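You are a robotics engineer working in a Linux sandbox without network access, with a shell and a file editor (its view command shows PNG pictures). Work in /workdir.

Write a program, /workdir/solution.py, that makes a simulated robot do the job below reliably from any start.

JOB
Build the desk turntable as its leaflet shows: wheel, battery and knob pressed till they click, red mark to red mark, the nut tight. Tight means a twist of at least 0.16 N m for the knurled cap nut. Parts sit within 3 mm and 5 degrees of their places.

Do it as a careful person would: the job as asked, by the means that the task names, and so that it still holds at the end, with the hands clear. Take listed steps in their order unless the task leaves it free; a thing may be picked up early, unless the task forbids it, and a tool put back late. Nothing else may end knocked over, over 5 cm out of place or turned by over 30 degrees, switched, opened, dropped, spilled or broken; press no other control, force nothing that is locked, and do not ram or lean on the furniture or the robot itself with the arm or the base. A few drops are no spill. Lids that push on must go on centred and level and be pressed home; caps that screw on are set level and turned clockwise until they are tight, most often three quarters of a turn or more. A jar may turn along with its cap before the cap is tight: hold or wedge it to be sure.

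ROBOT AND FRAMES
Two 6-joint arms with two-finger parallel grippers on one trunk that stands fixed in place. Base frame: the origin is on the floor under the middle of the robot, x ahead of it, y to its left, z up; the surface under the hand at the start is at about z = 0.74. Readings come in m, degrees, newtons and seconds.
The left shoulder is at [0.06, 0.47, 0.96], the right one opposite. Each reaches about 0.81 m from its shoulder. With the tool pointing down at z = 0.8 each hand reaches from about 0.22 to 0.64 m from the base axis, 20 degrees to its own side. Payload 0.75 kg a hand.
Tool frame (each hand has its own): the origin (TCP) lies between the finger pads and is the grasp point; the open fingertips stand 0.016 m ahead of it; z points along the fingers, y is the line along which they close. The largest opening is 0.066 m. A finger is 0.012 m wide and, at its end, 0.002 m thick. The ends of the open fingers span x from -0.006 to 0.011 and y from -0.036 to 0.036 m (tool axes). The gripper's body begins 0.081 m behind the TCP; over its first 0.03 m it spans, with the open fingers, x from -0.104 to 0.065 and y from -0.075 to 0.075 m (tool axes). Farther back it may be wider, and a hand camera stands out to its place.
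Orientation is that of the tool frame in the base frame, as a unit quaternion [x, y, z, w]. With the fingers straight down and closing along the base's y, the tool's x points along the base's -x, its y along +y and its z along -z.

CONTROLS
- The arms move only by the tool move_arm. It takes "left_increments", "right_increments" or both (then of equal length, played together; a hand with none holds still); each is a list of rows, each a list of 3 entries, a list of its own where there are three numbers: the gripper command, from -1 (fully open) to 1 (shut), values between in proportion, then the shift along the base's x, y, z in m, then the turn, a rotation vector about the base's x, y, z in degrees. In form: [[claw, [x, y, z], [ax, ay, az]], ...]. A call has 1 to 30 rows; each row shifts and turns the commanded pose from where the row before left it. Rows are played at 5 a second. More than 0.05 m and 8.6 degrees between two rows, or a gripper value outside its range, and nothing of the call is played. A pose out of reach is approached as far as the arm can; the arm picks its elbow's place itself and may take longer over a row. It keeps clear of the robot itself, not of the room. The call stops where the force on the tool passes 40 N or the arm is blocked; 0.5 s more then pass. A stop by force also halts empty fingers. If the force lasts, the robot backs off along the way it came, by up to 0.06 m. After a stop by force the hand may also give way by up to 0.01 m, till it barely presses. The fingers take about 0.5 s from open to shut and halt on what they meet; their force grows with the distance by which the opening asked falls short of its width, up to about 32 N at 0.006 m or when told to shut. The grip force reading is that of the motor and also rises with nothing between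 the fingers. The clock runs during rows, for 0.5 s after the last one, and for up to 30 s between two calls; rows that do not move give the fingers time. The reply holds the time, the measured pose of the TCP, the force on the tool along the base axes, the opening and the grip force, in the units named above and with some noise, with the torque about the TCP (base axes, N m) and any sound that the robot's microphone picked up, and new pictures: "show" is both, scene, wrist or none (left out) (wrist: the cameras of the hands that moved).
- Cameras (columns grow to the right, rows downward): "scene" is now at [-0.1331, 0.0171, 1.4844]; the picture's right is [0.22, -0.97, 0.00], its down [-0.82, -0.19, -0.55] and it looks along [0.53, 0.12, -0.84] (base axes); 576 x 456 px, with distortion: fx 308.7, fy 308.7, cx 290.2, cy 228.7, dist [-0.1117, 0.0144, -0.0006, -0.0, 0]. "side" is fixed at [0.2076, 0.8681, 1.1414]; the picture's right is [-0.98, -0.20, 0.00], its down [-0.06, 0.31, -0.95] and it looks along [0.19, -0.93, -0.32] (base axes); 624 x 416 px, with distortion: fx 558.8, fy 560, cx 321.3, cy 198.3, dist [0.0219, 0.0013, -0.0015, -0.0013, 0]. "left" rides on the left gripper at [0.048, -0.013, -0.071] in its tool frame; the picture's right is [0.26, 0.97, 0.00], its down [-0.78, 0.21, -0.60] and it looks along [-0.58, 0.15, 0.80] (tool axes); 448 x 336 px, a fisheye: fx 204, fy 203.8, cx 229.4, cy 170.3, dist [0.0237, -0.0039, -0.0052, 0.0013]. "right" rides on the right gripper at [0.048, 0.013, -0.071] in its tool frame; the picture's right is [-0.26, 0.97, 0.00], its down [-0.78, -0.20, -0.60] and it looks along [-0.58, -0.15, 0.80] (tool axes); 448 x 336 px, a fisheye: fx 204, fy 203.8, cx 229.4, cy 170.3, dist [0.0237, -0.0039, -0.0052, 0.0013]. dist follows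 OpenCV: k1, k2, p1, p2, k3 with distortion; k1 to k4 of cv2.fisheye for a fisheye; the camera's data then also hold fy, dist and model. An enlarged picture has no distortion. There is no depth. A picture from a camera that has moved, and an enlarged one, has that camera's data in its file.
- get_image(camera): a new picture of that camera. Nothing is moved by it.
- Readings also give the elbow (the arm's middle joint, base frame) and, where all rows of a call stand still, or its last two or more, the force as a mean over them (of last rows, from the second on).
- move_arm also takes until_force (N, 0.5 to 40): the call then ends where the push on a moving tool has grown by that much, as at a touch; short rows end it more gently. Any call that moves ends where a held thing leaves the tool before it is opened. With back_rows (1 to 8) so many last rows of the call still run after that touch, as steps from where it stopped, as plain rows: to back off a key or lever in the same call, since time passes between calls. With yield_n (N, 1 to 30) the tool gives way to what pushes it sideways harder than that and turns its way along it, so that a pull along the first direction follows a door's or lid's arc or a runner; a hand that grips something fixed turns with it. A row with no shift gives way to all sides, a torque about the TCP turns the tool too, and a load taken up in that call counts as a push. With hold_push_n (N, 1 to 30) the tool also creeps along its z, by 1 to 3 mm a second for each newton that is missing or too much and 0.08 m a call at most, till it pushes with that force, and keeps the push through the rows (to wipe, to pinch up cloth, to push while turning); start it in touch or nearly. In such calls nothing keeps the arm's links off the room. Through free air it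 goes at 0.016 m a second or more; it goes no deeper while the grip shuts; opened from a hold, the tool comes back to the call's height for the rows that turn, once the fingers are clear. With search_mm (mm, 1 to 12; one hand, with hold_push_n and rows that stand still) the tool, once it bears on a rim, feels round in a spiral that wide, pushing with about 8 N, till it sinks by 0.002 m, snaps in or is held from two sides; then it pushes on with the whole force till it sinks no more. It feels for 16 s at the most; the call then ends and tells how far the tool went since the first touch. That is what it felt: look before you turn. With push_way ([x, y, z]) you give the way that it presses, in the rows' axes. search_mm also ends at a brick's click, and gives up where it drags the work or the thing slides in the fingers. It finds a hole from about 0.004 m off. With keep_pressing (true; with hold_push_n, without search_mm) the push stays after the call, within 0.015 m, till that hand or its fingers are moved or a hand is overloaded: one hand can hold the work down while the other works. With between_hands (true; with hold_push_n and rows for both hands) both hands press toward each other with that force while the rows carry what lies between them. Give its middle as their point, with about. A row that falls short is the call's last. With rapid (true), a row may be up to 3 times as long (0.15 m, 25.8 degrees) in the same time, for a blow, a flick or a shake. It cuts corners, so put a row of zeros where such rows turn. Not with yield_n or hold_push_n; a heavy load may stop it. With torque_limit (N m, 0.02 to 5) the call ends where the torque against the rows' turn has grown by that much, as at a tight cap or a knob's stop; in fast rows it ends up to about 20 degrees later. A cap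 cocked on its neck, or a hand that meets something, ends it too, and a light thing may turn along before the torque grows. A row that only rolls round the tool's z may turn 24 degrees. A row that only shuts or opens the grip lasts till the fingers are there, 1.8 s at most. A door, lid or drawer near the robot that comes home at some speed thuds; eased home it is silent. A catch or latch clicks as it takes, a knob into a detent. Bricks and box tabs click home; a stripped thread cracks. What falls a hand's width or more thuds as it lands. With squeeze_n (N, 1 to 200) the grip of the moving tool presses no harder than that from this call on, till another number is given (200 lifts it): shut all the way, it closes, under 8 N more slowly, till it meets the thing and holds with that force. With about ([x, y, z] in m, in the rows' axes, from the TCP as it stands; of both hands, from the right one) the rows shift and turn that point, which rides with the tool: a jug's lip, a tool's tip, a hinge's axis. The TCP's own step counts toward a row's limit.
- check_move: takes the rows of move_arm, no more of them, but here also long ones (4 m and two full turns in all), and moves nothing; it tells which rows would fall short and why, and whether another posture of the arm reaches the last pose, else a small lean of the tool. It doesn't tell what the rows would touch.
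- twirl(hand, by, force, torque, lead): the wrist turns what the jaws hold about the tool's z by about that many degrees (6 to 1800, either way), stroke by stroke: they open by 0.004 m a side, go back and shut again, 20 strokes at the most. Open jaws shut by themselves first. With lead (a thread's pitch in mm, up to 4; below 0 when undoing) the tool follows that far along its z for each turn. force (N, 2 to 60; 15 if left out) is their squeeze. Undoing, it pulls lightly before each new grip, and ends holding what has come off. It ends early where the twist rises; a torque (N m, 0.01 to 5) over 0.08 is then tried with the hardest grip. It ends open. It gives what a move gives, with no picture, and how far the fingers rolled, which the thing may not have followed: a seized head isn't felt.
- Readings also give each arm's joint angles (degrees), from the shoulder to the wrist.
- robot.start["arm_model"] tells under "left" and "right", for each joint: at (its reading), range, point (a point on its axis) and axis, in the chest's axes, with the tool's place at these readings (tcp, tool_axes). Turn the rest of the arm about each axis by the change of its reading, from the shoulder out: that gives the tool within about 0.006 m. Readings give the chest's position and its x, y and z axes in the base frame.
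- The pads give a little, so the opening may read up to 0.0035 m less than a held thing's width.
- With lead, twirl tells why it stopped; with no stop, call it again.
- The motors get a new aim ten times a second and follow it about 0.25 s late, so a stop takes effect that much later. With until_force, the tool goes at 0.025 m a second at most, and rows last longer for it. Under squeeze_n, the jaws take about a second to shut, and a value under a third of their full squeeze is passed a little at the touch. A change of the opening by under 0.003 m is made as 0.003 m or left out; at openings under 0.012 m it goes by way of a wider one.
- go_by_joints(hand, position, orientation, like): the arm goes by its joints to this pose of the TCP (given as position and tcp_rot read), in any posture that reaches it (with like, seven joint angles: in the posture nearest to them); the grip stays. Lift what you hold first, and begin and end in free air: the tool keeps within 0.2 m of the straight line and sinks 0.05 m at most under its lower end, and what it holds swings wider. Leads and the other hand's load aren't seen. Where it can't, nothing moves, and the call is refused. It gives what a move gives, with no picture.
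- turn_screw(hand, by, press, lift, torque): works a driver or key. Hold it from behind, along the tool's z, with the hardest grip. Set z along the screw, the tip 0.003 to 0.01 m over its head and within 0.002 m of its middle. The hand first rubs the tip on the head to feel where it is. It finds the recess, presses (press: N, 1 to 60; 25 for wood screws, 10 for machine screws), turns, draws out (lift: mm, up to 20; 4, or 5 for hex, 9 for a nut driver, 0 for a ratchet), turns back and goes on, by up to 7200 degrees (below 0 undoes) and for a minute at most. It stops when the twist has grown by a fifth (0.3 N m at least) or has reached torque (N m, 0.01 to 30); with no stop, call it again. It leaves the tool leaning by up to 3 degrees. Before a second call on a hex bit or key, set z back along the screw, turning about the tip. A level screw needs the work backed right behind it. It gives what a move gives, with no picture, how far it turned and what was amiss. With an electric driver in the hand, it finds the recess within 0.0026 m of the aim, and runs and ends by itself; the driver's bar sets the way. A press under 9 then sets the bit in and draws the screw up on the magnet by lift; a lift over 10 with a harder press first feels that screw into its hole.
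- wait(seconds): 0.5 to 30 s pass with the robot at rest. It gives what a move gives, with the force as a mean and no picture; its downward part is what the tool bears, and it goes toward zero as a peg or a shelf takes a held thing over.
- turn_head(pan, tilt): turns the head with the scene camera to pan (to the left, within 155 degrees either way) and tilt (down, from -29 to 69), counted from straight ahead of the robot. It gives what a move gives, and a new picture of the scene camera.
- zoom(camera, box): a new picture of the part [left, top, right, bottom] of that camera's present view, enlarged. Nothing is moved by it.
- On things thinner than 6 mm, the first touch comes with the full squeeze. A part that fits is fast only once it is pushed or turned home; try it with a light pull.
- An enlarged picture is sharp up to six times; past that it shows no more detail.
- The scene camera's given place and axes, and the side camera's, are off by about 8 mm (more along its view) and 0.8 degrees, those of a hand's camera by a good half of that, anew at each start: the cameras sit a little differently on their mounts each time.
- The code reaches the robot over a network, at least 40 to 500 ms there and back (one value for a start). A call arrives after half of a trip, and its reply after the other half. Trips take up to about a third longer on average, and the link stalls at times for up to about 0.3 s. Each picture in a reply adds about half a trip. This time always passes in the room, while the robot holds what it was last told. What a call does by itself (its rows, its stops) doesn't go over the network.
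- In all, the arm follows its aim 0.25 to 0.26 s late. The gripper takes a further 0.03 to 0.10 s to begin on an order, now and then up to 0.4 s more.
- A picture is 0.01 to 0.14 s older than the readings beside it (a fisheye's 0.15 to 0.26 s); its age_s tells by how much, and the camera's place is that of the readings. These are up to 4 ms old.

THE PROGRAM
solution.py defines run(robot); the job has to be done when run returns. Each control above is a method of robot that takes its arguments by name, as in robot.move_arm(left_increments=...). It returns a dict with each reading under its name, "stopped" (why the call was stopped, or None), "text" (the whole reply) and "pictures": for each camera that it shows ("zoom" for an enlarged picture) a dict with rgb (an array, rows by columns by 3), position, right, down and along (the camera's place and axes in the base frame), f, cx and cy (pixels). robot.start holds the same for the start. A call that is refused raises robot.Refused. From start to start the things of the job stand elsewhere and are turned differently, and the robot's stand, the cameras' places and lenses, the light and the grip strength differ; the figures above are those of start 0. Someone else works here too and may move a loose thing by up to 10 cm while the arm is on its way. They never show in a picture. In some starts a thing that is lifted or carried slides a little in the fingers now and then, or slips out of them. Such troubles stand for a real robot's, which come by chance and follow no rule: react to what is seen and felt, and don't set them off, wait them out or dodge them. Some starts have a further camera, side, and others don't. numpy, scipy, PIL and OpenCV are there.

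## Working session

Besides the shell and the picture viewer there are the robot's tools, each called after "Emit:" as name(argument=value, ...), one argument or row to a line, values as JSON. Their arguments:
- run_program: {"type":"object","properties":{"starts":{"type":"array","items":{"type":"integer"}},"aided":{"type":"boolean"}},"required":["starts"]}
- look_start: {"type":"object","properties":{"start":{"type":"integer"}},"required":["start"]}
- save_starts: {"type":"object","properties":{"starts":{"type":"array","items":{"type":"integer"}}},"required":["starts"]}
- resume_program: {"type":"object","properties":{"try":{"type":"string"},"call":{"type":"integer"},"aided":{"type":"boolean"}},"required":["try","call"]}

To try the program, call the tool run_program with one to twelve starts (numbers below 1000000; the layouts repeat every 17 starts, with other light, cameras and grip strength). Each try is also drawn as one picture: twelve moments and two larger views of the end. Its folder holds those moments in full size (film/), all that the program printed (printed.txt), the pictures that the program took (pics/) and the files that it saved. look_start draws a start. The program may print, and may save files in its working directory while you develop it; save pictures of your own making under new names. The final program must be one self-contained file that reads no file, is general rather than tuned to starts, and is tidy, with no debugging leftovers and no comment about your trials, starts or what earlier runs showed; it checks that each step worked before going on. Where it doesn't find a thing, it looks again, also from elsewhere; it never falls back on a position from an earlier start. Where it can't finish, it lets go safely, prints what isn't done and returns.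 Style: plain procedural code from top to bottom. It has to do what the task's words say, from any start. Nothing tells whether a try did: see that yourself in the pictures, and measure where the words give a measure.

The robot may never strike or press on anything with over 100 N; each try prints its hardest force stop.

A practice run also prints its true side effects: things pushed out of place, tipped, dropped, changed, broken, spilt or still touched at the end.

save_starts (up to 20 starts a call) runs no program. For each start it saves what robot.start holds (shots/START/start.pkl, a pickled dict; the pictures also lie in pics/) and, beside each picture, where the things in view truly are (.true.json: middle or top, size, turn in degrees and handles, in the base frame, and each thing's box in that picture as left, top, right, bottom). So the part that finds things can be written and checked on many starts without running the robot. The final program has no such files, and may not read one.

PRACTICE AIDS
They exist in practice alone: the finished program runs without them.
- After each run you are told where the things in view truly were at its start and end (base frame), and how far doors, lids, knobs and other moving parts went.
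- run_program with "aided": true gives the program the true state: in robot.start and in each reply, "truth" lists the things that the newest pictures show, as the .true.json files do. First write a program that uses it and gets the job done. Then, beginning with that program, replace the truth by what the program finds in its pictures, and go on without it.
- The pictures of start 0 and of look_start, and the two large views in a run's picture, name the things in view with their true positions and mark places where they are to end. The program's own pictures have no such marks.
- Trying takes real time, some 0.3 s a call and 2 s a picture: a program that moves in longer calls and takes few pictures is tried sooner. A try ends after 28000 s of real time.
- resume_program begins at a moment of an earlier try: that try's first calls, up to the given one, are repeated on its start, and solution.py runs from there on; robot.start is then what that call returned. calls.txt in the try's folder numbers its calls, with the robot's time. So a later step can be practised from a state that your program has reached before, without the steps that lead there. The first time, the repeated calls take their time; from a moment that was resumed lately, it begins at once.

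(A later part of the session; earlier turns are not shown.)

Emit:
run_program(
  starts=[177,178,179,180,181,182,183,184,185,186,187,188],
  aided=false,
)

```text
start 177: the program ran to its end; ended at 976 s after 540 calls; force stops 0; side effects: none; picture: runs/042_start177/film.png
truly, at the start (base frame, m): turntable base middle [0.523, -0.015, 0.781], turned -90.0 degrees; roller middle [0.351, 0.059, 0.752], turned 175.0 degrees; roller middle [0.637, 0.11, 0.752], turned -12.0 degrees; roller middle [0.433, 0.226, 0.752], turned 32.0 degrees; brass bearing middle [0.321, 0.169, 0.754], turned -29.0 degrees; stepper motor middle [0.295, 0.049, 0.76], turned 33.0 degrees; dotted platter middle [0.526, -0.237, 0.755], turned 98.0 degrees; wheel guard middle [0.321, -0.032, 0.768], turned 36.0 degrees; drive wheel middle [0.375, 0.083, 0.747], turned 10.0 degrees; knurled cap nut middle [0.393, -0.049, 0.748], turned 64.0 degrees; battery pack middle [0.311, -0.347, 0.751], turned -171.0 degrees; speed knob middle [0.381, -0.232, 0.75], turned 90.0 degrees; white plug middle [0.346, -0.429, 0.746], turned 0.0 degrees; green plug middle [0.405, -0.429, 0.745], turned 0.0 degrees; white plug middle [0.3, -0.429, 0.746], turned 0.0 degrees; roller holder middle [0.501, 0.182, 0.756], turned -87.0 degrees
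truly, at the end (base frame, m): turntable base middle [0.362, 0.022, 0.781], turned -55.0 degrees; roller middle [0.307, 0.099, 0.77], turned 125.0 degrees; roller middle [0.386, 0.063, 0.77], turned 5.0 degrees; roller middle [0.315, 0.014, 0.77], turned 66.0 degrees; brass bearing middle [0.336, 0.059, 0.769], turned -40.0 degrees; stepper motor middle [0.385, -0.011, 0.768], turned 35.0 degrees; dotted platter middle [0.336, 0.059, 0.797], turned 107.0 degrees; wheel guard middle [0.391, -0.019, 0.783], turned -55.0 degrees; drive wheel middle [0.385, -0.011, 0.786], turned 147.0 degrees; knurled cap nut middle [0.336, 0.059, 0.82], turned -46.0 degrees; battery pack middle [0.44, -0.045, 0.763], turned -55.0 degrees; speed knob middle [0.381, -0.087, 0.765], turned 157.0 degrees; white lead middle [0.323, -0.544, 0.743]; white plug middle [0.3, -0.429, 0.746], turned 0.0 degrees; white plug middle [0.346, -0.429, 0.746], turned 0.0 degrees; laser module middle [0.458, 0.52, 0.761], turned -90.0 degrees
The turntable is built.

start 178: the program ran to its end; ended at 965 s after 493 calls; force stops 0; side effects: none; picture: runs/042_start178/film.png
truly, at the start (base frame, m): turntable base middle [0.544, -0.074, 0.781], turned -76.0 degrees; roller middle [0.36, 0.087, 0.752], turned -20.0 degrees; roller middle [0.382, 0.187, 0.752], turned -162.0 degrees; roller middle [0.608, 0.187, 0.752], turned 17.0 degrees; brass bearing middle [0.298, 0.164, 0.754], turned 25.0 degrees; stepper motor middle [0.379, -0.22, 0.76], turned -160.0 degrees; dotted platter middle [0.53, -0.316, 0.755], turned -167.0 degrees; wheel guard middle [0.366, -0.323, 0.768], turned 58.0 degrees; drive wheel middle [0.33, 0.108, 0.747], turned 134.0 degrees; knurled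 cap nut middle [0.343, 0.01, 0.748], turned 99.0 degrees; battery pack middle [0.382, -0.06, 0.751], turned 166.0 degrees; speed knob middle [0.383, -0.128, 0.75], turned -41.0 degrees; roller holder middle [0.523, 0.135, 0.756], turned -90.0 degrees; copper heat sink middle [0.458, 0.4, 0.757], turned -84.0 degrees; white plug middle [0.3, -0.479, 0.746], turned 0.0 degrees; white plug middle [0.346, -0.479, 0.746], turned 0.0 degrees
truly, at the end (base frame, m): turntable base middle [0.382, -0.121, 0.781], turned -67.0 degrees; roller middle [0.346, -0.034, 0.77], turned -68.0 degrees; roller middle [0.415, -0.086, 0.77], turned -7.0 degrees; roller middle [0.334, -0.12, 0.77], turned 52.0 degrees; brass bearing middle [0.365, -0.08, 0.769], turned 94.0 degrees; stepper motor middle [0.398, -0.158, 0.768], turned -157.0 degrees; dotted platter middle [0.365, -0.08, 0.797], turned -176.0 degrees; wheel guard middle [0.401, -0.167, 0.783], turned -67.0 degrees; drive wheel middle [0.398, -0.158, 0.786], turned 7.0 degrees; knurled cap nut middle [0.365, -0.08, 0.82], turned 7.0 degrees; battery pack middle [0.443, -0.204, 0.763], turned -68.0 degrees; speed knob middle [0.376, -0.232, 0.765], turned -1.0 degrees; white plug middle [0.3, -0.479, 0.746], turned 0.0 degrees; white plug middle [0.346, -0.479, 0.746], turned 0.0 degrees; green plug middle [0.405, -0.479, 0.745], turned 0.0 degrees; white lead middle [0.323, -0.594, 0.743]
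The turntable is built.

start 179: the program ran to its end; ended at 1118 s after 548 calls; force stops 0; side effects: none; picture: runs/042_start179/film.png
truly, at the start (base frame, m): turntable base middle [0.484, -0.009, 0.781], turned -81.0 degrees; roller middle [0.325, -0.019, 0.752], turned -98.0 degrees; roller middle [0.51, 0.236, 0.752], turned 71.0 degrees; roller middle [0.296, 0.061, 0.752], turned 167.0 degrees; brass bearing middle [0.337, 0.227, 0.754], turned -109.0 degrees; stepper motor middle [0.303, 0.132, 0.76], turned 114.0 degrees; dotted platter middle [0.498, -0.281, 0.755], turned -9.0 degrees; wheel guard middle [0.328, -0.12, 0.768], turned -80.0 degrees; drive wheel middle [0.262, 0.234, 0.747], turned -52.0 degrees; knurled cap nut middle [0.267, 0.011, 0.748], turned -41.0 degrees; battery pack middle [0.316, -0.183, 0.751], turned -106.0 degrees; speed knob middle [0.317, -0.25, 0.75], turned -159.0 degrees; roller holder middle [0.473, 0.185, 0.756], turned -90.0 degrees; copper heat sink middle [0.408, 0.45, 0.757], turned -84.0 degrees; white plug middle [0.296, -0.429, 0.746], turned 0.0 degrees; green plug middle [0.355, -0.429, 0.745], turned 0.0 degrees
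truly, at the end (base frame, m): turntable base middle [0.353, -0.06, 0.781], turned -64.0 degrees; roller middle [0.383, -0.023, 0.77], turned 176.0 degrees; roller middle [0.306, -0.061, 0.77], turned 56.0 degrees; roller middle [0.312, 0.025, 0.77], turned 116.0 degrees; brass bearing middle [0.333, -0.02, 0.769], turned -84.0 degrees; stepper motor middle [0.371, -0.097, 0.768], turned -154.0 degrees; dotted platter middle [0.333, -0.02, 0.797], turned -19.0 degrees; wheel guard middle [0.375, -0.105, 0.783], turned -64.0 degrees; drive wheel middle [0.371, -0.097, 0.786], turned 139.0 degrees; knurled cap nut middle [0.333, -0.02, 0.82], turned 74.0 degrees; battery pack middle [0.419, -0.139, 0.763], turned -64.0 degrees; speed knob middle [0.353, -0.171, 0.765], turned -105.0 degrees; laser module middle [0.408, 0.52, 0.761], turned -90.0 degrees; white plug middle [0.296, -0.429, 0.746], turned 0.0 degrees; copper heat sink middle [0.408, 0.45, 0.757], turned -84.0 degrees; green plug middle [0.355, -0.429, 0.745], turned 0.0 degrees
The turntable is built.

start 180: the program ran to its end; ended at 1060 s after 538 calls; force stops 0; side effects: none; picture: runs/042_start180/film.png
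truly, at the start (base frame, m): turntable base middle [0.556, -0.02, 0.781], turned -88.0 degrees; roller middle [0.369, 0.202, 0.752], turned 79.0 degrees; roller middle [0.431, 0.194, 0.752], turned 90.0 degrees; roller middle [0.346, 0.063, 0.752], turned 177.0 degrees; brass bearing middle [0.28, 0.19, 0.754], turned -93.0 degrees; stepper motor middle [0.535, 0.241, 0.76], turned -61.0 degrees; dotted platter middle [0.539, -0.269, 0.755], turned -141.0 degrees; wheel guard middle [0.353, -0.173, 0.768], turned 54.0 degrees; drive wheel middle [0.399, 0.128, 0.747], turned 134.0 degrees; knurled cap nut middle [0.411, -0.014, 0.748], turned -10.0 degrees; battery pack middle [0.394, -0.256, 0.751], turned -164.0 degrees; speed knob middle [0.444, -0.094, 0.75], turned 74.0 degrees; roller holder middle [0.536, 0.175, 0.756], turned -90.0 degrees; white plug middle [0.346, -0.429, 0.746], turned 0.0 degrees; green plug middle [0.405, -0.429, 0.745], turned 0.0 degrees; white plug middle [0.3, -0.429, 0.746], turned 0.0 degrees
truly, at the end (base frame, m): turntable base middle [0.335, -0.093, 0.781], turned -76.0 degrees; roller middle [0.372, -0.063, 0.77], turned -16.0 degrees; roller middle [0.288, -0.085, 0.77], turned 44.0 degrees; roller middle [0.312, -0.001, 0.77], turned 104.0 degrees; brass bearing middle [0.324, -0.05, 0.769], turned -25.0 degrees; stepper motor middle [0.345, -0.132, 0.768], turned -166.0 degrees; dotted platter middle [0.324, -0.05, 0.797], turned -142.0 degrees; wheel guard middle [0.348, -0.142, 0.783], turned -76.0 degrees; drive wheel middle [0.345, -0.132, 0.786], turned -169.0 degrees; knurled cap nut middle [0.324, -0.05, 0.82], turned -127.0 degrees; battery pack middle [0.384, -0.184, 0.763], turned -76.0 degrees; speed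 knob middle [0.313, -0.202, 0.765], turned 22.0 degrees; white plug middle [0.3, -0.429, 0.746], turned 0.0 degrees; white lead middle [0.323, -0.544, 0.743]; white plug middle [0.346, -0.429, 0.746], turned 0.0 degrees; green plug middle [0.405, -0.429, 0.745], turned 0.0 degrees
The turntable is built.

start 181: the program ran to its end; ended at 956 s after 494 calls; force stops 0; side effects: none; picture: runs/042_start181/film.png
truly, at the start (base frame, m): turntable base middle [0.56, -0.001, 0.781], turned -83.0 degrees; roller middle [0.66, 0.229, 0.751], turned 49.0 degrees; roller middle [0.317, 0.052, 0.752], turned 121.0 degrees; roller middle [0.331, 0.254, 0.752], turned 121.0 degrees; brass bearing middle [0.371, 0.198, 0.754], turned -178.0 degrees; stepper motor middle [0.392, -0.026, 0.76], turned 177.0 degrees; dotted platter middle [0.556, -0.26, 0.755], turned -98.0 degrees; wheel guard middle [0.416, -0.32, 0.768], turned -51.0 degrees; drive wheel middle [0.35, 0.15, 0.747], turned -5.0 degrees; knurled cap nut middle [0.439, 0.015, 0.748], turned -173.0 degrees; battery pack middle [0.302, -0.339, 0.751], turned -138.0 degrees; speed knob middle [0.385, -0.223, 0.75], turned -57.0 degrees; roller holder middle [0.531, 0.195, 0.756], turned -98.0 degrees; white plug middle [0.346, -0.429, 0.746], turned 0.0 degrees; white plug middle [0.3, -0.429, 0.746], turned 0.0 degrees; green plug middle [0.405, -0.429, 0.745], turned 0.0 degrees
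truly, at the end (base frame, m): turntable base middle [0.376, 0.018, 0.781], turned -66.0 degrees; roller middle [0.329, 0.018, 0.77], turned 54.0 degrees; roller middle [0.407, 0.054, 0.77], turned -6.0 degrees; roller middle [0.337, 0.104, 0.77], turned 114.0 degrees; brass bearing middle [0.358, 0.059, 0.769], turned 163.0 degrees; stepper motor middle [0.393, -0.019, 0.768], turned 114.0 degrees; dotted platter middle [0.358, 0.059, 0.797], turned -87.0 degrees; wheel guard middle [0.397, -0.028, 0.783], turned -66.0 degrees; drive wheel middle [0.393, -0.019, 0.786], turned 5.0 degrees; knurled cap nut middle [0.358, 0.059, 0.82], turned 17.0 degrees; battery pack middle [0.44, -0.063, 0.763], turned -66.0 degrees; speed knob middle [0.373, -0.093, 0.765], turned -16.0 degrees; white plug middle [0.3, -0.429, 0.746], turned 0.0 degrees; white lead middle [0.323, -0.544, 0.743]; white plug middle [0.346, -0.429, 0.746], turned 0.0 degrees; laser module middle [0.458, 0.52, 0.761], turned -90.0 degrees
The turntable is built.

start 182: the program ran to its end; ended at 869 s after 526 calls; force stops 0; side effects: none; picture: runs/042_start182/film.png
truly, at the start (base frame, m): turntable base middle [0.543, 0.002, 0.781], turned -80.0 degrees; roller middle [0.386, 0.203, 0.752], turned 67.0 degrees; roller middle [0.541, 0.237, 0.752], turned -74.0 degrees; roller middle [0.415, 0.253, 0.752], turned 29.0 degrees; brass bearing middle [0.318, 0.225, 0.754], turned -114.0 degrees; stepper motor middle [0.31, 0.032, 0.76], turned 114.0 degrees; dotted platter middle [0.433, -0.288, 0.755], turned 158.0 degrees; wheel guard middle [0.312, -0.111, 0.768], turned 39.0 degrees; drive wheel middle [0.414, 0.034, 0.747], turned 8.0 degrees; knurled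 cap nut middle [0.405, -0.104, 0.748], turned 86.0 degrees; battery pack middle [0.29, -0.201, 0.751], turned -179.0 degrees; speed knob middle [0.625, -0.174, 0.75], turned 173.0 degrees; roller holder middle [0.523, 0.185, 0.756], turned -90.0 degrees; white plug middle [0.3, -0.429, 0.746], turned 0.0 degrees; white plug middle [0.346, -0.429, 0.746], turned 0.0 degrees; green plug middle [0.405, -0.429, 0.745], turned 0.0 degrees
truly, at the end (base frame, m): turntable base middle [0.376, 0.018, 0.781], turned -63.0 degrees; roller middle [0.328, 0.016, 0.77], turned 57.0 degrees; roller middle [0.405, 0.056, 0.77], turned -3.0 degrees; roller middle [0.332, 0.103, 0.77], turned -63.0 degrees; brass bearing middle [0.356, 0.058, 0.769], turned -127.0 degrees; stepper motor middle [0.394, -0.018, 0.768], turned 117.0 degrees; dotted platter middle [0.355, 0.058, 0.797], turned 108.0 degrees; wheel guard middle [0.399, -0.026, 0.783], turned -63.0 degrees; drive wheel middle [0.394, -0.018, 0.786], turned 9.0 degrees; knurled cap nut middle [0.355, 0.058, 0.82], turned -22.0 degrees; battery pack middle [0.444, -0.059, 0.763], turned -63.0 degrees; speed knob middle [0.379, -0.093, 0.765], turned -125.0 degrees; white lead middle [0.323, -0.544, 0.743]; white plug middle [0.3, -0.429, 0.746], turned 0.0 degrees; white plug middle [0.346, -0.429, 0.746], turned 0.0 degrees; laser module middle [0.458, 0.52, 0.761], turned -90.0 degrees
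The turntable is built.

start 183: the program ran to its end; ended at 1118 s after 561 calls; force stops 0; side effects: none; picture: runs/042_start183/film.png
truly, at the start (base frame, m): turntable base middle [0.551, -0.027, 0.781], turned -81.0 degrees; roller middle [0.309, 0.129, 0.752], turned -130.0 degrees; roller middle [0.62, 0.216, 0.751], turned -122.0 degrees; roller middle [0.53, 0.11, 0.752], turned 45.0 degrees; brass bearing middle [0.33, 0.221, 0.754], turned -108.0 degrees; stepper motor middle [0.361, -0.11, 0.76], turned 180.0 degrees; dotted platter middle [0.535, -0.286, 0.755], turned 139.0 degrees; wheel guard middle [0.364, -0.226, 0.768], turned -67.0 degrees; drive wheel middle [0.338, 0.019, 0.747], turned 2.0 degrees; knurled cap nut middle [0.4, -0.054, 0.748], turned 78.0 degrees; battery pack middle [0.411, 0.08, 0.751], turned 31.0 degrees; speed knob middle [0.285, -0.187, 0.75], turned -84.0 degrees; white plug middle [0.3, -0.429, 0.746], turned 0.0 degrees; white plug middle [0.346, -0.429, 0.746], turned 0.0 degrees; roller holder middle [0.562, 0.176, 0.756], turned -105.0 degrees; green plug middle [0.405, -0.429, 0.745], turned 0.0 degrees
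truly, at the end (base frame, m): turntable base middle [0.35, -0.027, 0.781], turned -41.0 degrees; roller middle [0.364, 0.019, 0.77], turned 19.0 degrees; roller middle [0.307, -0.047, 0.77], turned 79.0 degrees; roller middle [0.279, 0.035, 0.77], turned 139.0 degrees; brass bearing middle [0.317, 0.002, 0.769], turned -81.0 degrees; stepper motor middle [0.38, -0.054, 0.768], turned 139.0 degrees; dotted platter middle [0.317, 0.002, 0.797], turned -177.0 degrees; wheel guard middle [0.388, -0.06, 0.783], turned -41.0 degrees; drive wheel middle [0.38, -0.054, 0.786], turned -14.0 degrees; knurled cap nut middle [0.316, 0.002, 0.82], turned -83.0 degrees; battery pack middle [0.442, -0.074, 0.763], turned -41.0 degrees; speed knob middle [0.394, -0.129, 0.765], turned -31.0 degrees; white lead middle [0.323, -0.544, 0.743]; white plug middle [0.3, -0.429, 0.746], turned 0.0 degrees; white plug middle [0.346, -0.429, 0.746], turned 0.0 degrees; laser module middle [0.458, 0.52, 0.761], turned -90.0 degrees
The turntable is built.

start 184: the program ran to its end; ended at 894 s after 515 calls; force stops 0; side effects: none; picture: runs/042_start184/film.png
truly, at the start (base frame, m): turntable base middle [0.548, -0.017, 0.781], turned 76.0 degrees; roller middle [0.567, 0.248, 0.752], turned -123.0 degrees; roller middle [0.306, 0.104, 0.752], turned -148.0 degrees; roller middle [0.405, 0.185, 0.752], turned -100.0 degrees; brass bearing middle [0.313, 0.219, 0.754], turned -89.0 degrees; stepper motor middle [0.441, -0.233, 0.76], turned -85.0 degrees; dotted platter middle [0.59, -0.314, 0.755], turned 0.0 degrees; wheel guard middle [0.379, -0.167, 0.768], turned -86.0 degrees; drive wheel middle [0.377, 0.054, 0.747], turned 65.0 degrees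; knurled cap nut middle [0.353, -0.252, 0.748], turned 175.0 degrees; battery pack middle [0.459, -0.316, 0.751], turned 111.0 degrees; speed knob middle [0.288, -0.006, 0.75], turned -20.0 degrees; green plug middle [0.451, -0.429, 0.745], turned 0.0 degrees; roller holder middle [0.523, 0.185, 0.756], turned -90.0 degrees; green plug middle [0.405, -0.429, 0.745], turned 0.0 degrees; white plug middle [0.346, -0.429, 0.746], turned 0.0 degrees
truly, at the end (base frame, m): turntable base middle [0.356, 0.009, 0.781], turned 65.0 degrees; roller middle [0.309, 0.008, 0.77], turned 125.0 degrees; roller middle [0.315, -0.078, 0.77], turned -115.0 degrees; roller middle [0.387, -0.028, 0.77], turned -175.0 degrees; brass bearing middle [0.337, -0.032, 0.769], turned 173.0 degrees; stepper motor middle [0.373, 0.045, 0.768], turned -115.0 degrees; dotted platter middle [0.337, -0.032, 0.797], turned -24.0 degrees; wheel guard middle [0.378, 0.054, 0.783], turned 65.0 degrees; drive wheel middle [0.373, 0.045, 0.786], turned 43.0 degrees; knurled cap nut middle [0.337, -0.032, 0.82], turned 14.0 degrees; battery pack middle [0.376, 0.11, 0.763], turned 65.0 degrees; speed knob middle [0.442, 0.079, 0.765], turned 44.0 degrees; white plug middle [0.3, -0.429, 0.746], turned 0.0 degrees; white lead middle [0.323, -0.544, 0.743]; white plug middle [0.346, -0.429, 0.746], turned 0.0 degrees; laser module middle [0.458, 0.52, 0.761], turned -90.0 degrees
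The turntable is built.

start 185: the program ran to its end; ended at 971 s after 542 calls; force stops 0; side effects: none; picture: runs/042_start185/film.png
truly, at the start (base frame, m): turntable base middle [0.473, 0.035, 0.781], turned -90.0 degrees; roller middle [0.347, 0.247, 0.752], turned -178.0 degrees; roller middle [0.585, 0.245, 0.752], turned -117.0 degrees; roller middle [0.522, 0.19, 0.751], turned -114.0 degrees; brass bearing middle [0.279, 0.056, 0.754], turned 26.0 degrees; stepper motor middle [0.332, 0.072, 0.76], turned 20.0 degrees; dotted platter middle [0.52, -0.213, 0.755], turned 32.0 degrees; wheel guard middle [0.27, 0.243, 0.768], turned 162.0 degrees; drive wheel middle [0.305, -0.035, 0.747], turned 70.0 degrees; knurled cap nut middle [0.378, -0.184, 0.748], turned -51.0 degrees; battery pack middle [0.319, -0.13, 0.751], turned -178.0 degrees; speed knob middle [0.314, -0.191, 0.75], turned -50.0 degrees; roller holder middle [0.473, 0.235, 0.756], turned -90.0 degrees; white plug middle [0.25, -0.379, 0.746], turned 0.0 degrees; white plug middle [0.296, -0.379, 0.746], turned 0.0 degrees; green plug middle [0.355, -0.379, 0.745], turned 0.0 degrees
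truly, at the end (base frame, m): turntable base middle [0.321, -0.002, 0.781], turned -75.0 degrees; roller middle [0.296, 0.09, 0.77], turned 105.0 degrees; roller middle [0.358, 0.029, 0.77], turned -15.0 degrees; roller middle [0.275, 0.007, 0.77], turned 45.0 degrees; brass bearing middle [0.309, 0.042, 0.769], turned -2.0 degrees; stepper motor middle [0.332, -0.04, 0.768], turned 105.0 degrees; dotted platter middle [0.309, 0.042, 0.797], turned 37.0 degrees; wheel guard middle [0.335, -0.05, 0.783], turned -75.0 degrees; drive wheel middle [0.332, -0.04, 0.786], turned 69.0 degrees; knurled cap nut middle [0.309, 0.042, 0.82], turned 157.0 degrees; battery pack middle [0.372, -0.091, 0.763], turned -75.0 degrees; speed knob middle [0.301, -0.111, 0.765], turned -17.0 degrees; copper heat sink middle [0.408, 0.5, 0.757], turned -84.0 degrees; white lead middle [0.273, -0.494, 0.743]; laser module middle [0.408, 0.57, 0.761], turned -90.0 degrees; green lead middle [0.378, -0.494, 0.743]
The turntable is built.

start 186: the program ran to its end; ended at 1154 s after 666 calls; force stops 0; side effects: none; picture: runs/042_start186/film.png
truly, at the start (base frame, m): turntable base middle [0.536, -0.021, 0.781], turned -86.0 degrees; roller middle [0.33, -0.054, 0.752], turned 31.0 degrees; roller middle [0.341, 0.228, 0.752], turned 90.0 degrees; roller middle [0.36, 0.077, 0.752], turned -29.0 degrees; brass bearing middle [0.333, 0.008, 0.754], turned -22.0 degrees; stepper motor middle [0.293, 0.088, 0.76], turned 42.0 degrees; dotted platter middle [0.525, -0.303, 0.755], turned -174.0 degrees; wheel guard middle [0.409, -0.094, 0.768], turned -177.0 degrees; drive wheel middle [0.389, 0.215, 0.747], turned 48.0 degrees; knurled cap nut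 middle [0.414, 0.069, 0.748], turned -44.0 degrees; battery pack middle [0.414, -0.197, 0.751], turned 7.0 degrees; speed knob middle [0.358, -0.128, 0.75], turned 85.0 degrees; roller holder middle [0.523, 0.185, 0.756], turned -90.0 degrees; white plug middle [0.3, -0.429, 0.746], turned 0.0 degrees; white plug middle [0.346, -0.429, 0.746], turned 0.0 degrees
truly, at the end (base frame, m): turntable base middle [0.337, -0.138, 0.781], turned -80.0 degrees; roller middle [0.376, -0.11, 0.77], turned -20.0 degrees; roller middle [0.291, -0.125, 0.77], turned 40.0 degrees; roller middle [0.32, -0.043, 0.77], turned -80.0 degrees; brass bearing middle [0.329, -0.093, 0.769], turned -3.0 degrees; stepper motor middle [0.344, -0.177, 0.768], turned 10.0 degrees; dotted platter middle [0.329, -0.093, 0.797], turned -165.0 degrees; wheel guard middle [0.346, -0.187, 0.783], turned -79.0 degrees; drive wheel middle [0.344, -0.177, 0.786], turned -19.0 degrees; knurled cap nut middle [0.329, -0.093, 0.82], turned -169.0 degrees; battery pack middle [0.379, -0.231, 0.763], turned -80.0 degrees; speed knob middle [0.308, -0.245, 0.765], turned 107.0 degrees; white plug middle [0.3, -0.429, 0.746], turned 0.0 degrees; white lead middle [0.323, -0.544, 0.743]; white plug middle [0.346, -0.429, 0.746], turned 0.0 degrees; green plug middle [0.405, -0.429, 0.745], turned 0.0 degrees
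The turntable is built.

start 187: the program ran to its end; ended at 1170 s after 609 calls; force stops 0; side effects: none; picture: runs/042_start187/film.png
truly, at the start (base frame, m): turntable base middle [0.54, 0.07, 0.781], turned -92.0 degrees; roller middle [0.498, 0.353, 0.752], turned -3.0 degrees; roller middle [0.425, 0.349, 0.752], turned 26.0 degrees; roller middle [0.439, 0.22, 0.753], turned 10.0 degrees; brass bearing middle [0.367, 0.147, 0.754], turned -140.0 degrees; stepper motor middle [0.395, 0.082, 0.76], turned -71.0 degrees; dotted platter middle [0.503, -0.162, 0.755], turned -92.0 degrees; wheel guard middle [0.373, -0.142, 0.768], turned -143.0 degrees; drive wheel middle [0.315, -0.06, 0.747], turned 167.0 degrees; knurled cap nut middle [0.288, -0.01, 0.748], turned 14.0 degrees; battery pack middle [0.385, 0.009, 0.751], turned -29.0 degrees; speed knob middle [0.302, 0.171, 0.75], turned 161.0 degrees; roller holder middle [0.485, 0.28, 0.756], turned -86.0 degrees; white plug middle [0.3, -0.329, 0.746], turned 0.0 degrees; white plug middle [0.346, -0.329, 0.746], turned 0.0 degrees; green plug middle [0.405, -0.329, 0.745], turned 0.0 degrees
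truly, at the end (base frame, m): turntable base middle [0.372, 0.076, 0.781], turned -50.0 degrees; roller middle [0.312, 0.148, 0.77], turned -51.0 degrees; roller middle [0.392, 0.118, 0.77], turned 10.0 degrees; roller middle [0.326, 0.063, 0.77], turned -111.0 degrees; brass bearing middle [0.343, 0.11, 0.769], turned -176.0 degrees; stepper motor middle [0.397, 0.044, 0.768], turned -140.0 degrees; dotted platter middle [0.343, 0.11, 0.797], turned -65.0 degrees; wheel guard middle [0.404, 0.037, 0.783], turned -50.0 degrees; drive wheel middle [0.397, 0.044, 0.786], turned 134.0 degrees; knurled cap nut middle [0.343, 0.11, 0.82], turned -153.0 degrees; battery pack middle [0.455, 0.015, 0.763], turned -50.0 degrees; speed knob middle [0.399, -0.032, 0.765], turned -133.0 degrees; white lead middle [0.323, -0.443, 0.743]; blue plug middle [0.3, -0.584, 0.745], turned 0.0 degrees; blue plug middle [0.346, -0.584, 0.745], turned 0.0 degrees; copper heat sink middle [0.458, 0.55, 0.757], turned -84.0 degrees
The turntable is built.

start 188: the program ran to its end; ended at 1019 s after 557 calls; force stops 0; side effects: none; picture: runs/042_start188/film.png
truly, at the start (base frame, m): turntable base middle [0.5, 0.032, 0.781], turned -78.0 degrees; roller middle [0.489, 0.256, 0.764], turned -30.0 degrees; roller middle [0.349, 0.093, 0.752], turned 148.0 degrees; roller middle [0.444, 0.256, 0.764], turned -12.0 degrees; brass bearing middle [0.358, 0.183, 0.754], turned 6.0 degrees; stepper motor middle [0.35, 0.234, 0.76], turned -71.0 degrees; dotted platter middle [0.505, -0.222, 0.755], turned -102.0 degrees; wheel guard middle [0.317, -0.039, 0.768], turned -76.0 degrees; drive wheel middle [0.244, 0.205, 0.747], turned -89.0 degrees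; knurled cap nut middle [0.242, 0.264, 0.748], turned 97.0 degrees; battery pack middle [0.325, -0.111, 0.751], turned 120.0 degrees; speed knob middle [0.275, -0.172, 0.75], turned -175.0 degrees; roller holder middle [0.486, 0.231, 0.756], turned -88.0 degrees; copper heat sink middle [0.408, 0.5, 0.757], turned -84.0 degrees; laser window middle [0.473, 0.55, 0.747], turned -90.0 degrees; laser module middle [0.408, 0.57, 0.761], turned -90.0 degrees
truly, at the end (base frame, m): turntable base middle [0.35, 0.037, 0.781], turned -60.0 degrees; roller middle [0.303, 0.032, 0.77], turned -120.0 degrees; roller middle [0.303, 0.119, 0.77], turned 120.0 degrees; roller middle [0.378, 0.076, 0.77], turned -180.0 degrees; brass bearing middle [0.328, 0.076, 0.769], turned 17.0 degrees; stepper motor middle [0.37, 0.002, 0.768], turned -60.0 degrees; dotted platter middle [0.328, 0.076, 0.797], turned -74.0 degrees; wheel guard middle [0.375, -0.006, 0.783], turned -60.0 degrees; drive wheel middle [0.37, 0.002, 0.786], turned 75.0 degrees; knurled cap nut middle [0.328, 0.076, 0.82], turned 158.0 degrees; battery pack middle [0.422, -0.037, 0.763], turned -60.0 degrees; speed knob middle [0.359, -0.073, 0.765], turned -117.0 degrees; copper heat sink middle [0.408, 0.5, 0.757], turned -84.0 degrees; white lead middle [0.273, -0.493, 0.743]; laser module middle [0.408, 0.57, 0.761], turned -90.0 degrees; green lead middle [0.378, -0.493, 0.743]
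The turntable is built.
```

```bash
cd /workdir && cat chk.py && cat > v/ends.txt <<'E'
177:362 22 -55;307 99 770 125;386 63 770 5;315 14 770 66;336 59 769;385 -11 768 35;336 59 797;391 -19 783 -55;385 -11 786;336 59 820;440 -45 763 -55;381 -87 765
178:382 -121 -67;346 -34 770 -68;415 -86 770 -7;334 -120 770 52;365 -80 769;398 -158 768 -157;365 -80 797;401 -167 783 -67;398 -158 786;365 -80 820;443 -204 763 -68;376 -232 765
179:353 -60 -64;383 -23 770 176;306 -61 770 56;312 25 770 116;333 -20 769;371 -97 768 -154;333 -20 797;375 -105 783 -64;371 -97 786;333 -20 820;419 -139 763 -64;353 -171 765
180:335 -93 -76;372 -63 770 -16;288 -85 770 44;312 -1 770 104;324 -50 769;345 -132 768 -166;324 -50 797;348 -142 783 -76;345 -132 786;324 -50 820;384 -184 763 -76;313 -202 765
181:376 18 -66;329 18 770 54;407 54 770 -6;337 104 770 114;358 59 769;393 -19 768 114;358 59 797;397 -28 783 -66;393 -19 786;358 59 820;440 -63 763 -66;373 -93 765
182:376 18 -63;328 16 770 57;405 56 770 -3;332 103 770 -63;356 58 769;394 -18 768 117;355 58 797;399 -26 783 -63;394 -18 786;355 58 820;444 -59 763 -63;379 -93 765
183:350 -27 -41;364 19 770 19;307 -47 770 79;279 35 770 139;317 2 769;380 -54 768 139;317 2 797;388 -60 783 -41;380 -54 786;316 2 820;442 -74 763 -41;394 -129 765
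184:356 9 65;309 8 770 125;315 -78 770 -115;387 -28 770 -175;337 -32 769;373 45 768 -115;337 -32 797;378 54 783 65;373 45 786;337 -32 820;376 110 763 65;442 79 765
185:321 -2 -75;296 90 770 105;358 29 770 -15;275 7 770 45;309 42 769;332 -40 768 105;309 42 797;335 -50 783 -75;332 -40 786;309 42 820;372 -91 763 -75;301 -111 765
186:337 -138 -80;376 -110 770 -20;291 -125 770 40;320 -43 770 -80;329 -93 769;344 -177 768 10;329 -93 797;346 -187 783 -79;344 -177 786;329 -93 820;379 -231 763 -80;308 -245 765
187:372 76 -50;312 148 770 -51;392 118 770 10;326 63 770 -111;343 110 769;397 44 768 -140;343 110 797;404 37 783 -50;397 44 786;343 110 820;455 15 763 -50;399 -32 765
188:350 37 -60;303 32 770 -120;303 119 770 120;378 76 770 -180;328 76 769;370 2 768 -60;328 76 797;375 -6 783 -60;370 2 786;328 76 820;422 -37 763 -60;359 -73 765
E
python3 chk.py < v/ends.txt; ls runs/042_start186; sed -n '1,4p;400,404p' runs/042_start186/calls.txt | cut -c1-250; cat runs/042_start*/printed.txt | sort | uniq -c
```

```text
import sys,numpy as np
sys.path.insert(0,'dev'); import main as M
# order: base(x y yaw) 3 rollers(x y z yaw) bearing motor(yaw) platter guard(yaw) wheel nut battery(yaw) knob
def check(s,txt):
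    v=[list(map(float,p.split())) for p in txt.split(';')]
    B=M.on_table(*v[0]); Bi=np.linalg.inv(B); worst=0; wa=0; zs=[]
    kinds=['roller']*3+['bearing','motor','platter','guard','wheel','nut','battery','knob']
    Z=dict(roller=770,bearing=769,motor=768,wheel=786,platter=797,nut=820,guard=783,knob=765,battery=763)
    for k,p in zip(kinds,v[1:]):
        seats=[S for kk,S in M.STEPS if kk==k]; loc=M.apply(Bi,[p[0],p[1],0])[:2]
        S=min(seats,key=lambda S:np.linalg.norm(S[:2,3]-loc)); worst=max(worst,np.linalg.norm(S[:2,3]-loc)); zs.append(p[2]-Z[k])
        if len(p)>3:
            per={'roller':180,'motor':90}.get(k,360); ref=v[0][2]+(M.heading(S[:,2]) if k=='roller' else 0)
            wa=max(wa,abs((p[3]-ref+per/2)%per-per/2))
    print(s,'xy %.1f'%worst,'yaw %.0f'%wa,'dz',min(zs),max(zs))
for l in sys.stdin:
    if l.strip(): check(*l.split(':'))
177 xy 1.1 yaw 1 dz 0.0 0.0
178 xy 1.3 yaw 1 dz 0.0 0.0
179 xy 0.8 yaw 0 dz 0.0 0.0
180 xy 1.0 yaw 0 dz 0.0 0.0
181 xy 1.0 yaw 0 dz 0.0 0.0
182 xy 0.9 yaw 0 dz 0.0 0.0
183 xy 1.1 yaw 0 dz 0.0 0.0
184 xy 1.4 yaw 0 dz 0.0 0.0
185 xy 1.5 yaw 0 dz 0.0 0.0
186 xy 1.5 yaw 1 dz 0.0 0.0
187 xy 1.4 yaw 1 dz 0.0 0.0
188 xy 0.8 yaw 0 dz 0.0 0.0
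calls.txt
film
film.png
pics
printed.txt
solution.py
1 2.0 s go_by_joints
2 3.9 s go_by_joints
3 5.2 s turn_head
4 5.4 s zoom
400 649.1 s move_arm
401 651.0 s move_arm
402 653.1 s move_arm
403 656.6 s move_arm
404 658.3 s move_arm
     12 The turntable is built.
```

View /workdir/runs/042_start186/film.png

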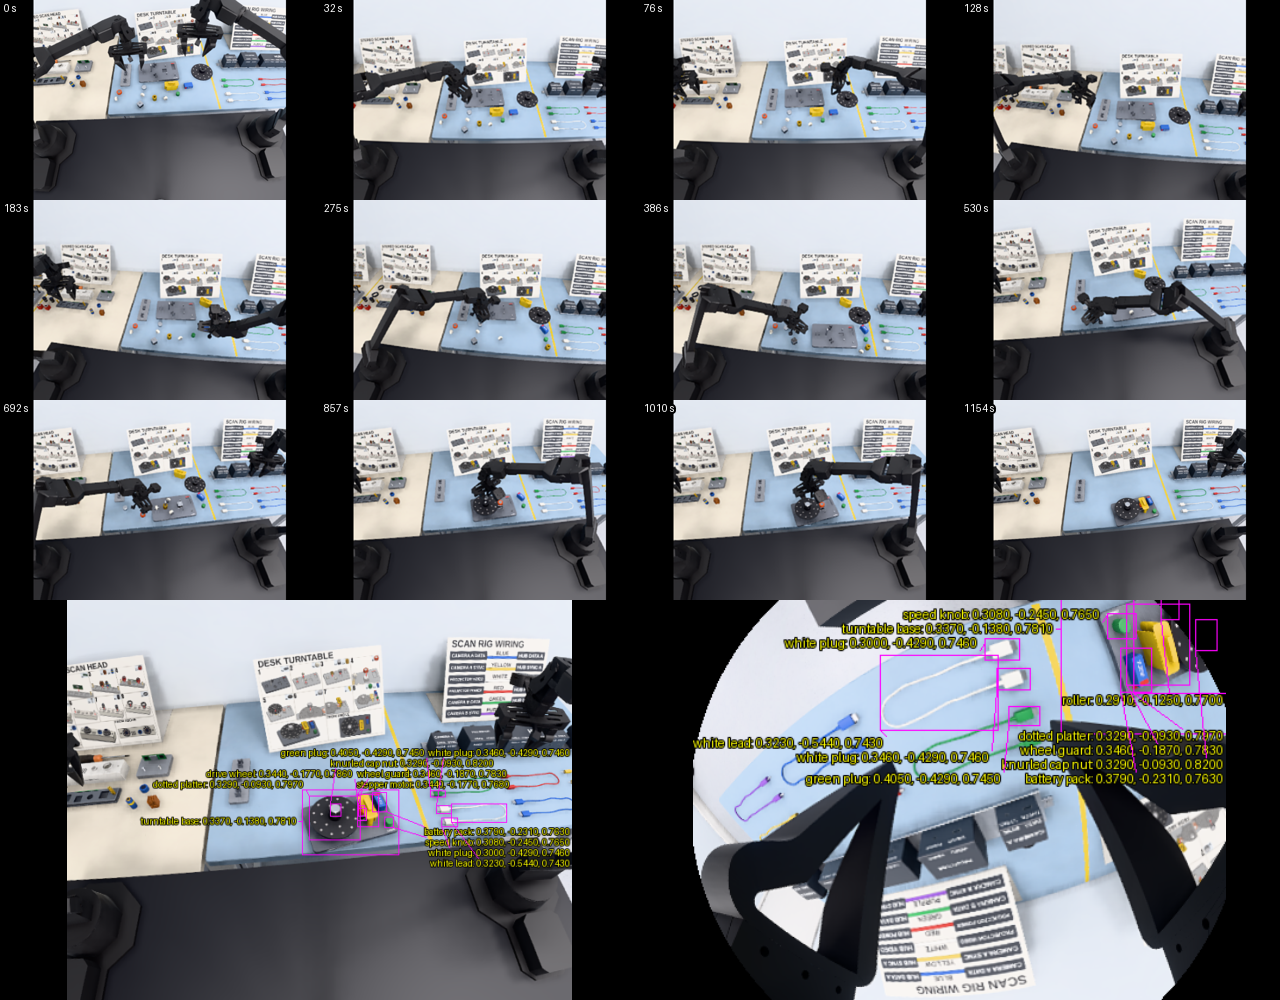

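```bash
cd /workdir && cat runs/042_start*/calls.txt | sed -E 's/^[0-9]+ [0-9.]+ s //' | sort | uniq -c | sort -rn | head; for d in runs/042_start*; do cmp -s $d/solution.py solution.py && echo -n "same "; done; echo; grep -nE '^(import|from) ' solution.py; grep -h 'held thing left' runs/041_start*/log.txt | wc -l; python3 - <<'E'
import cv2,numpy as np,glob
ims=[]
for d in sorted(glob.glob('/workdir/runs/042_start*')):
    f=sorted(glob.glob(d+'/pics/*_zoom.png'),key=lambda f:int(f.split('/')[-1].split('_')[0]))[-1]
    im=cv2.resize(cv2.imread(f),(330,330)); cv2.putText(im,d[-3:],(5,20),0,0.7,(0,0,255),2); ims.append(im)
cv2.imwrite('/workdir/v/a.png',np.vstack([np.hstack(ims[i:i+4]) for i in range(0,12,4)]))
E
```

```text
   4383 move_arm
   1903 zoom
    289 go_by_joints
     14 turn_head
same same same same same same same same same same same same 
7:from itertools import product
9:import cv2
10:import numpy as np
11:from numpy.linalg import inv, norm
12:from scipy.optimize import least_squares
13:from scipy.spatial import ConvexHull
14:from scipy.spatial.transform import Rotation
1
```

View /workdir/v/a.png

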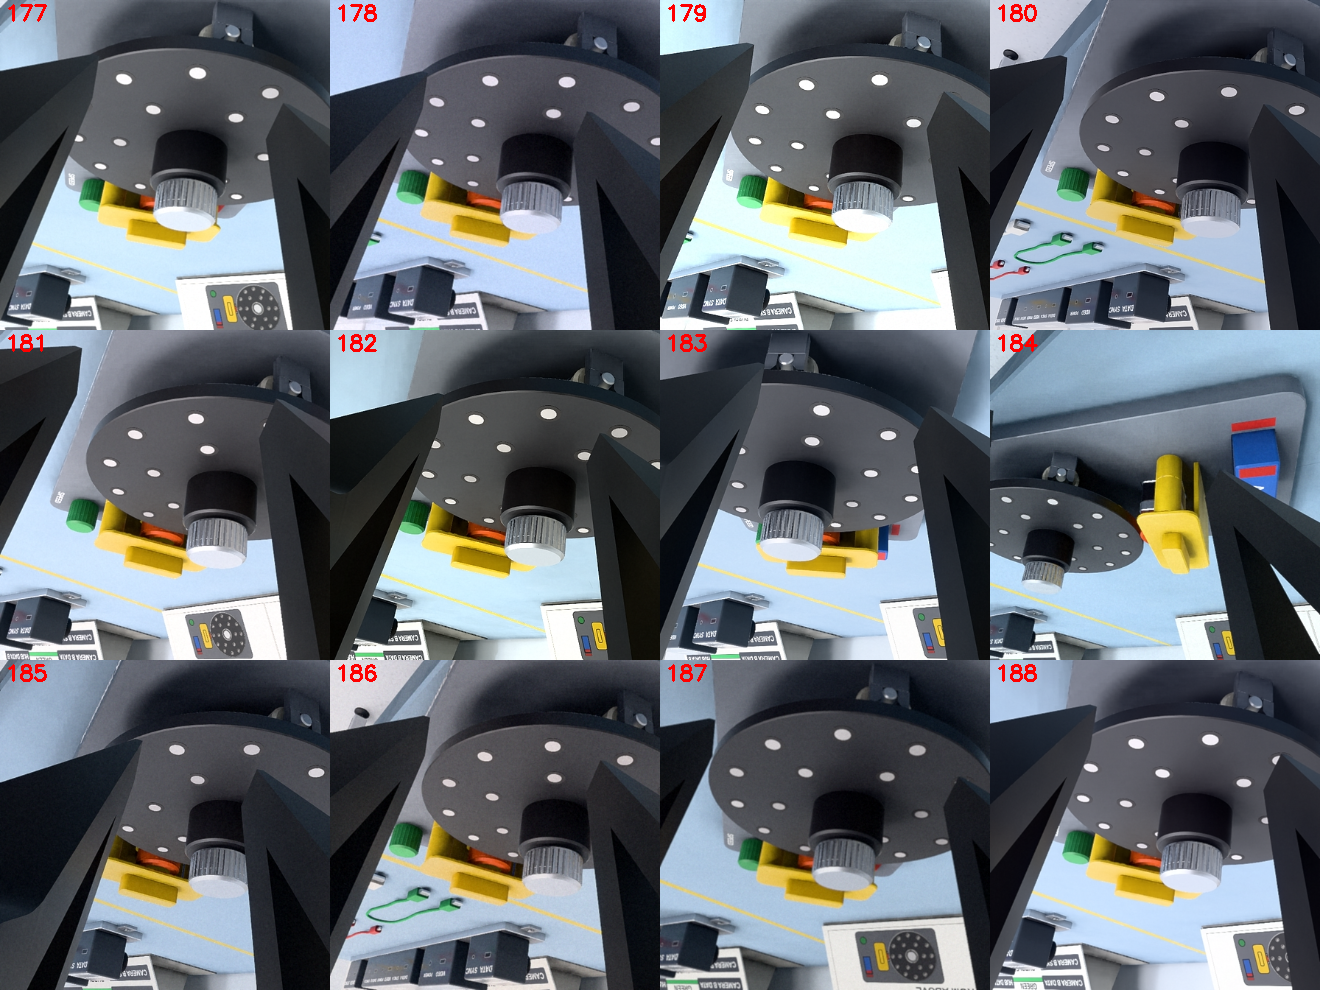

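```bash
cd /workdir && ls runs/042_start177/film | tail -4; python3 - <<'E'
import cv2,numpy as np,glob
ims=[]
for d in sorted(glob.glob('/workdir/runs/042_start*')):
    f=sorted(glob.glob(d+'/pics/*_zoom.png'),key=lambda f:int(f.split('/')[-1].split('_')[0]))[-2]
    im=cv2.resize(cv2.imread(f),(340,340)); cv2.putText(im,d[-3:],(5,20),0,0.7,(0,0,255),2); ims.append(im)
cv2.imwrite('/workdir/v/a.png',np.vstack([np.hstack(ims[i:i+4]) for i in range(0,12,4)]))
E
```

```text
08_560s.png
09_779s.png
10_865s.png
11_976s.png
```

View /workdir/v/a.png

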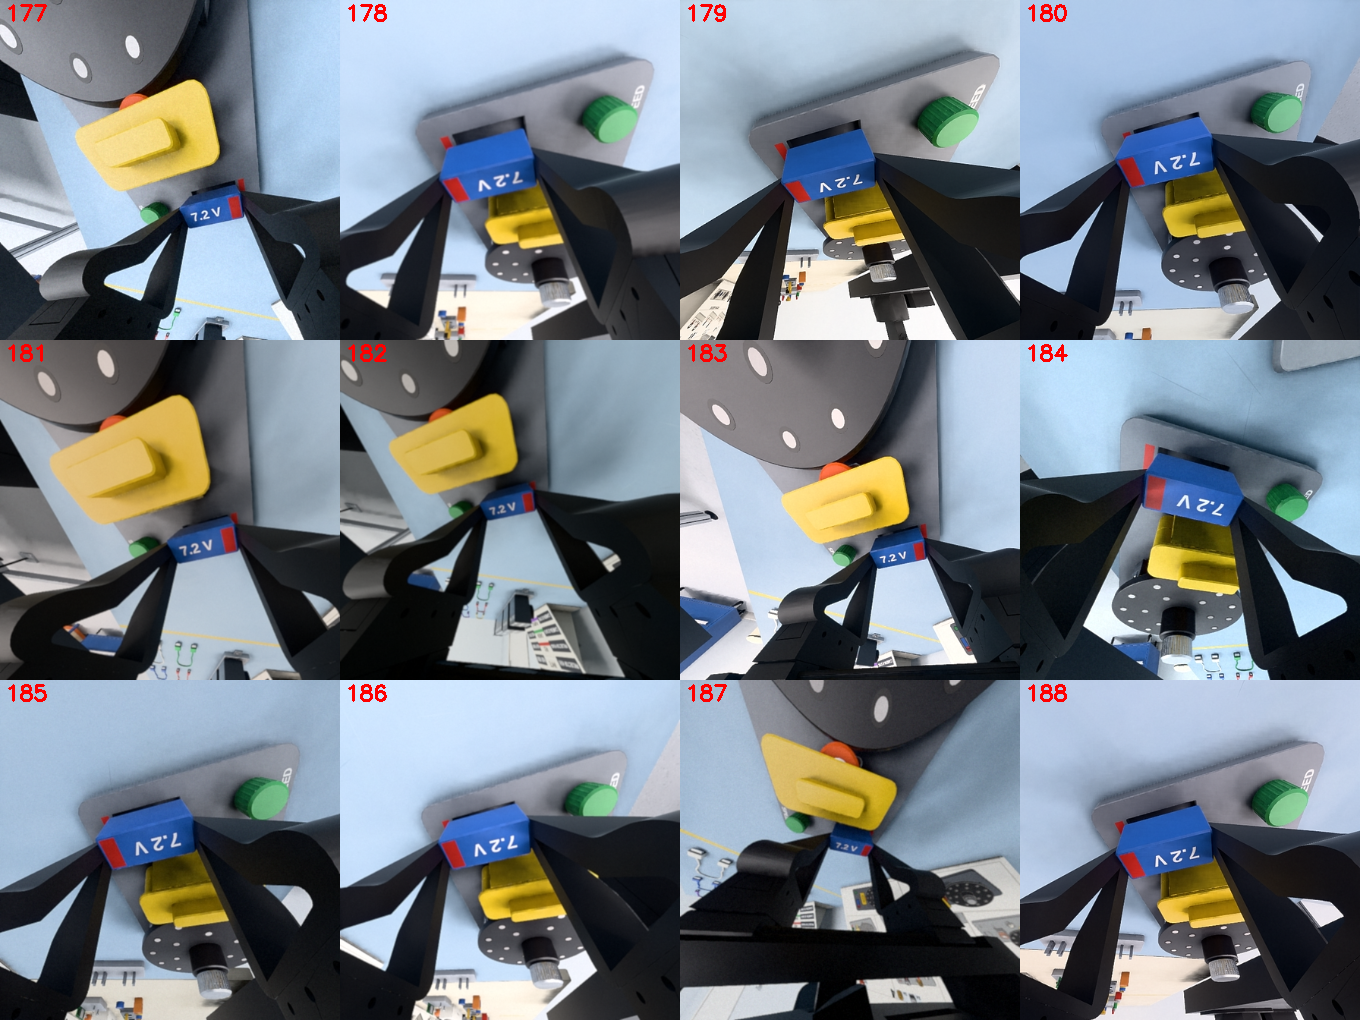

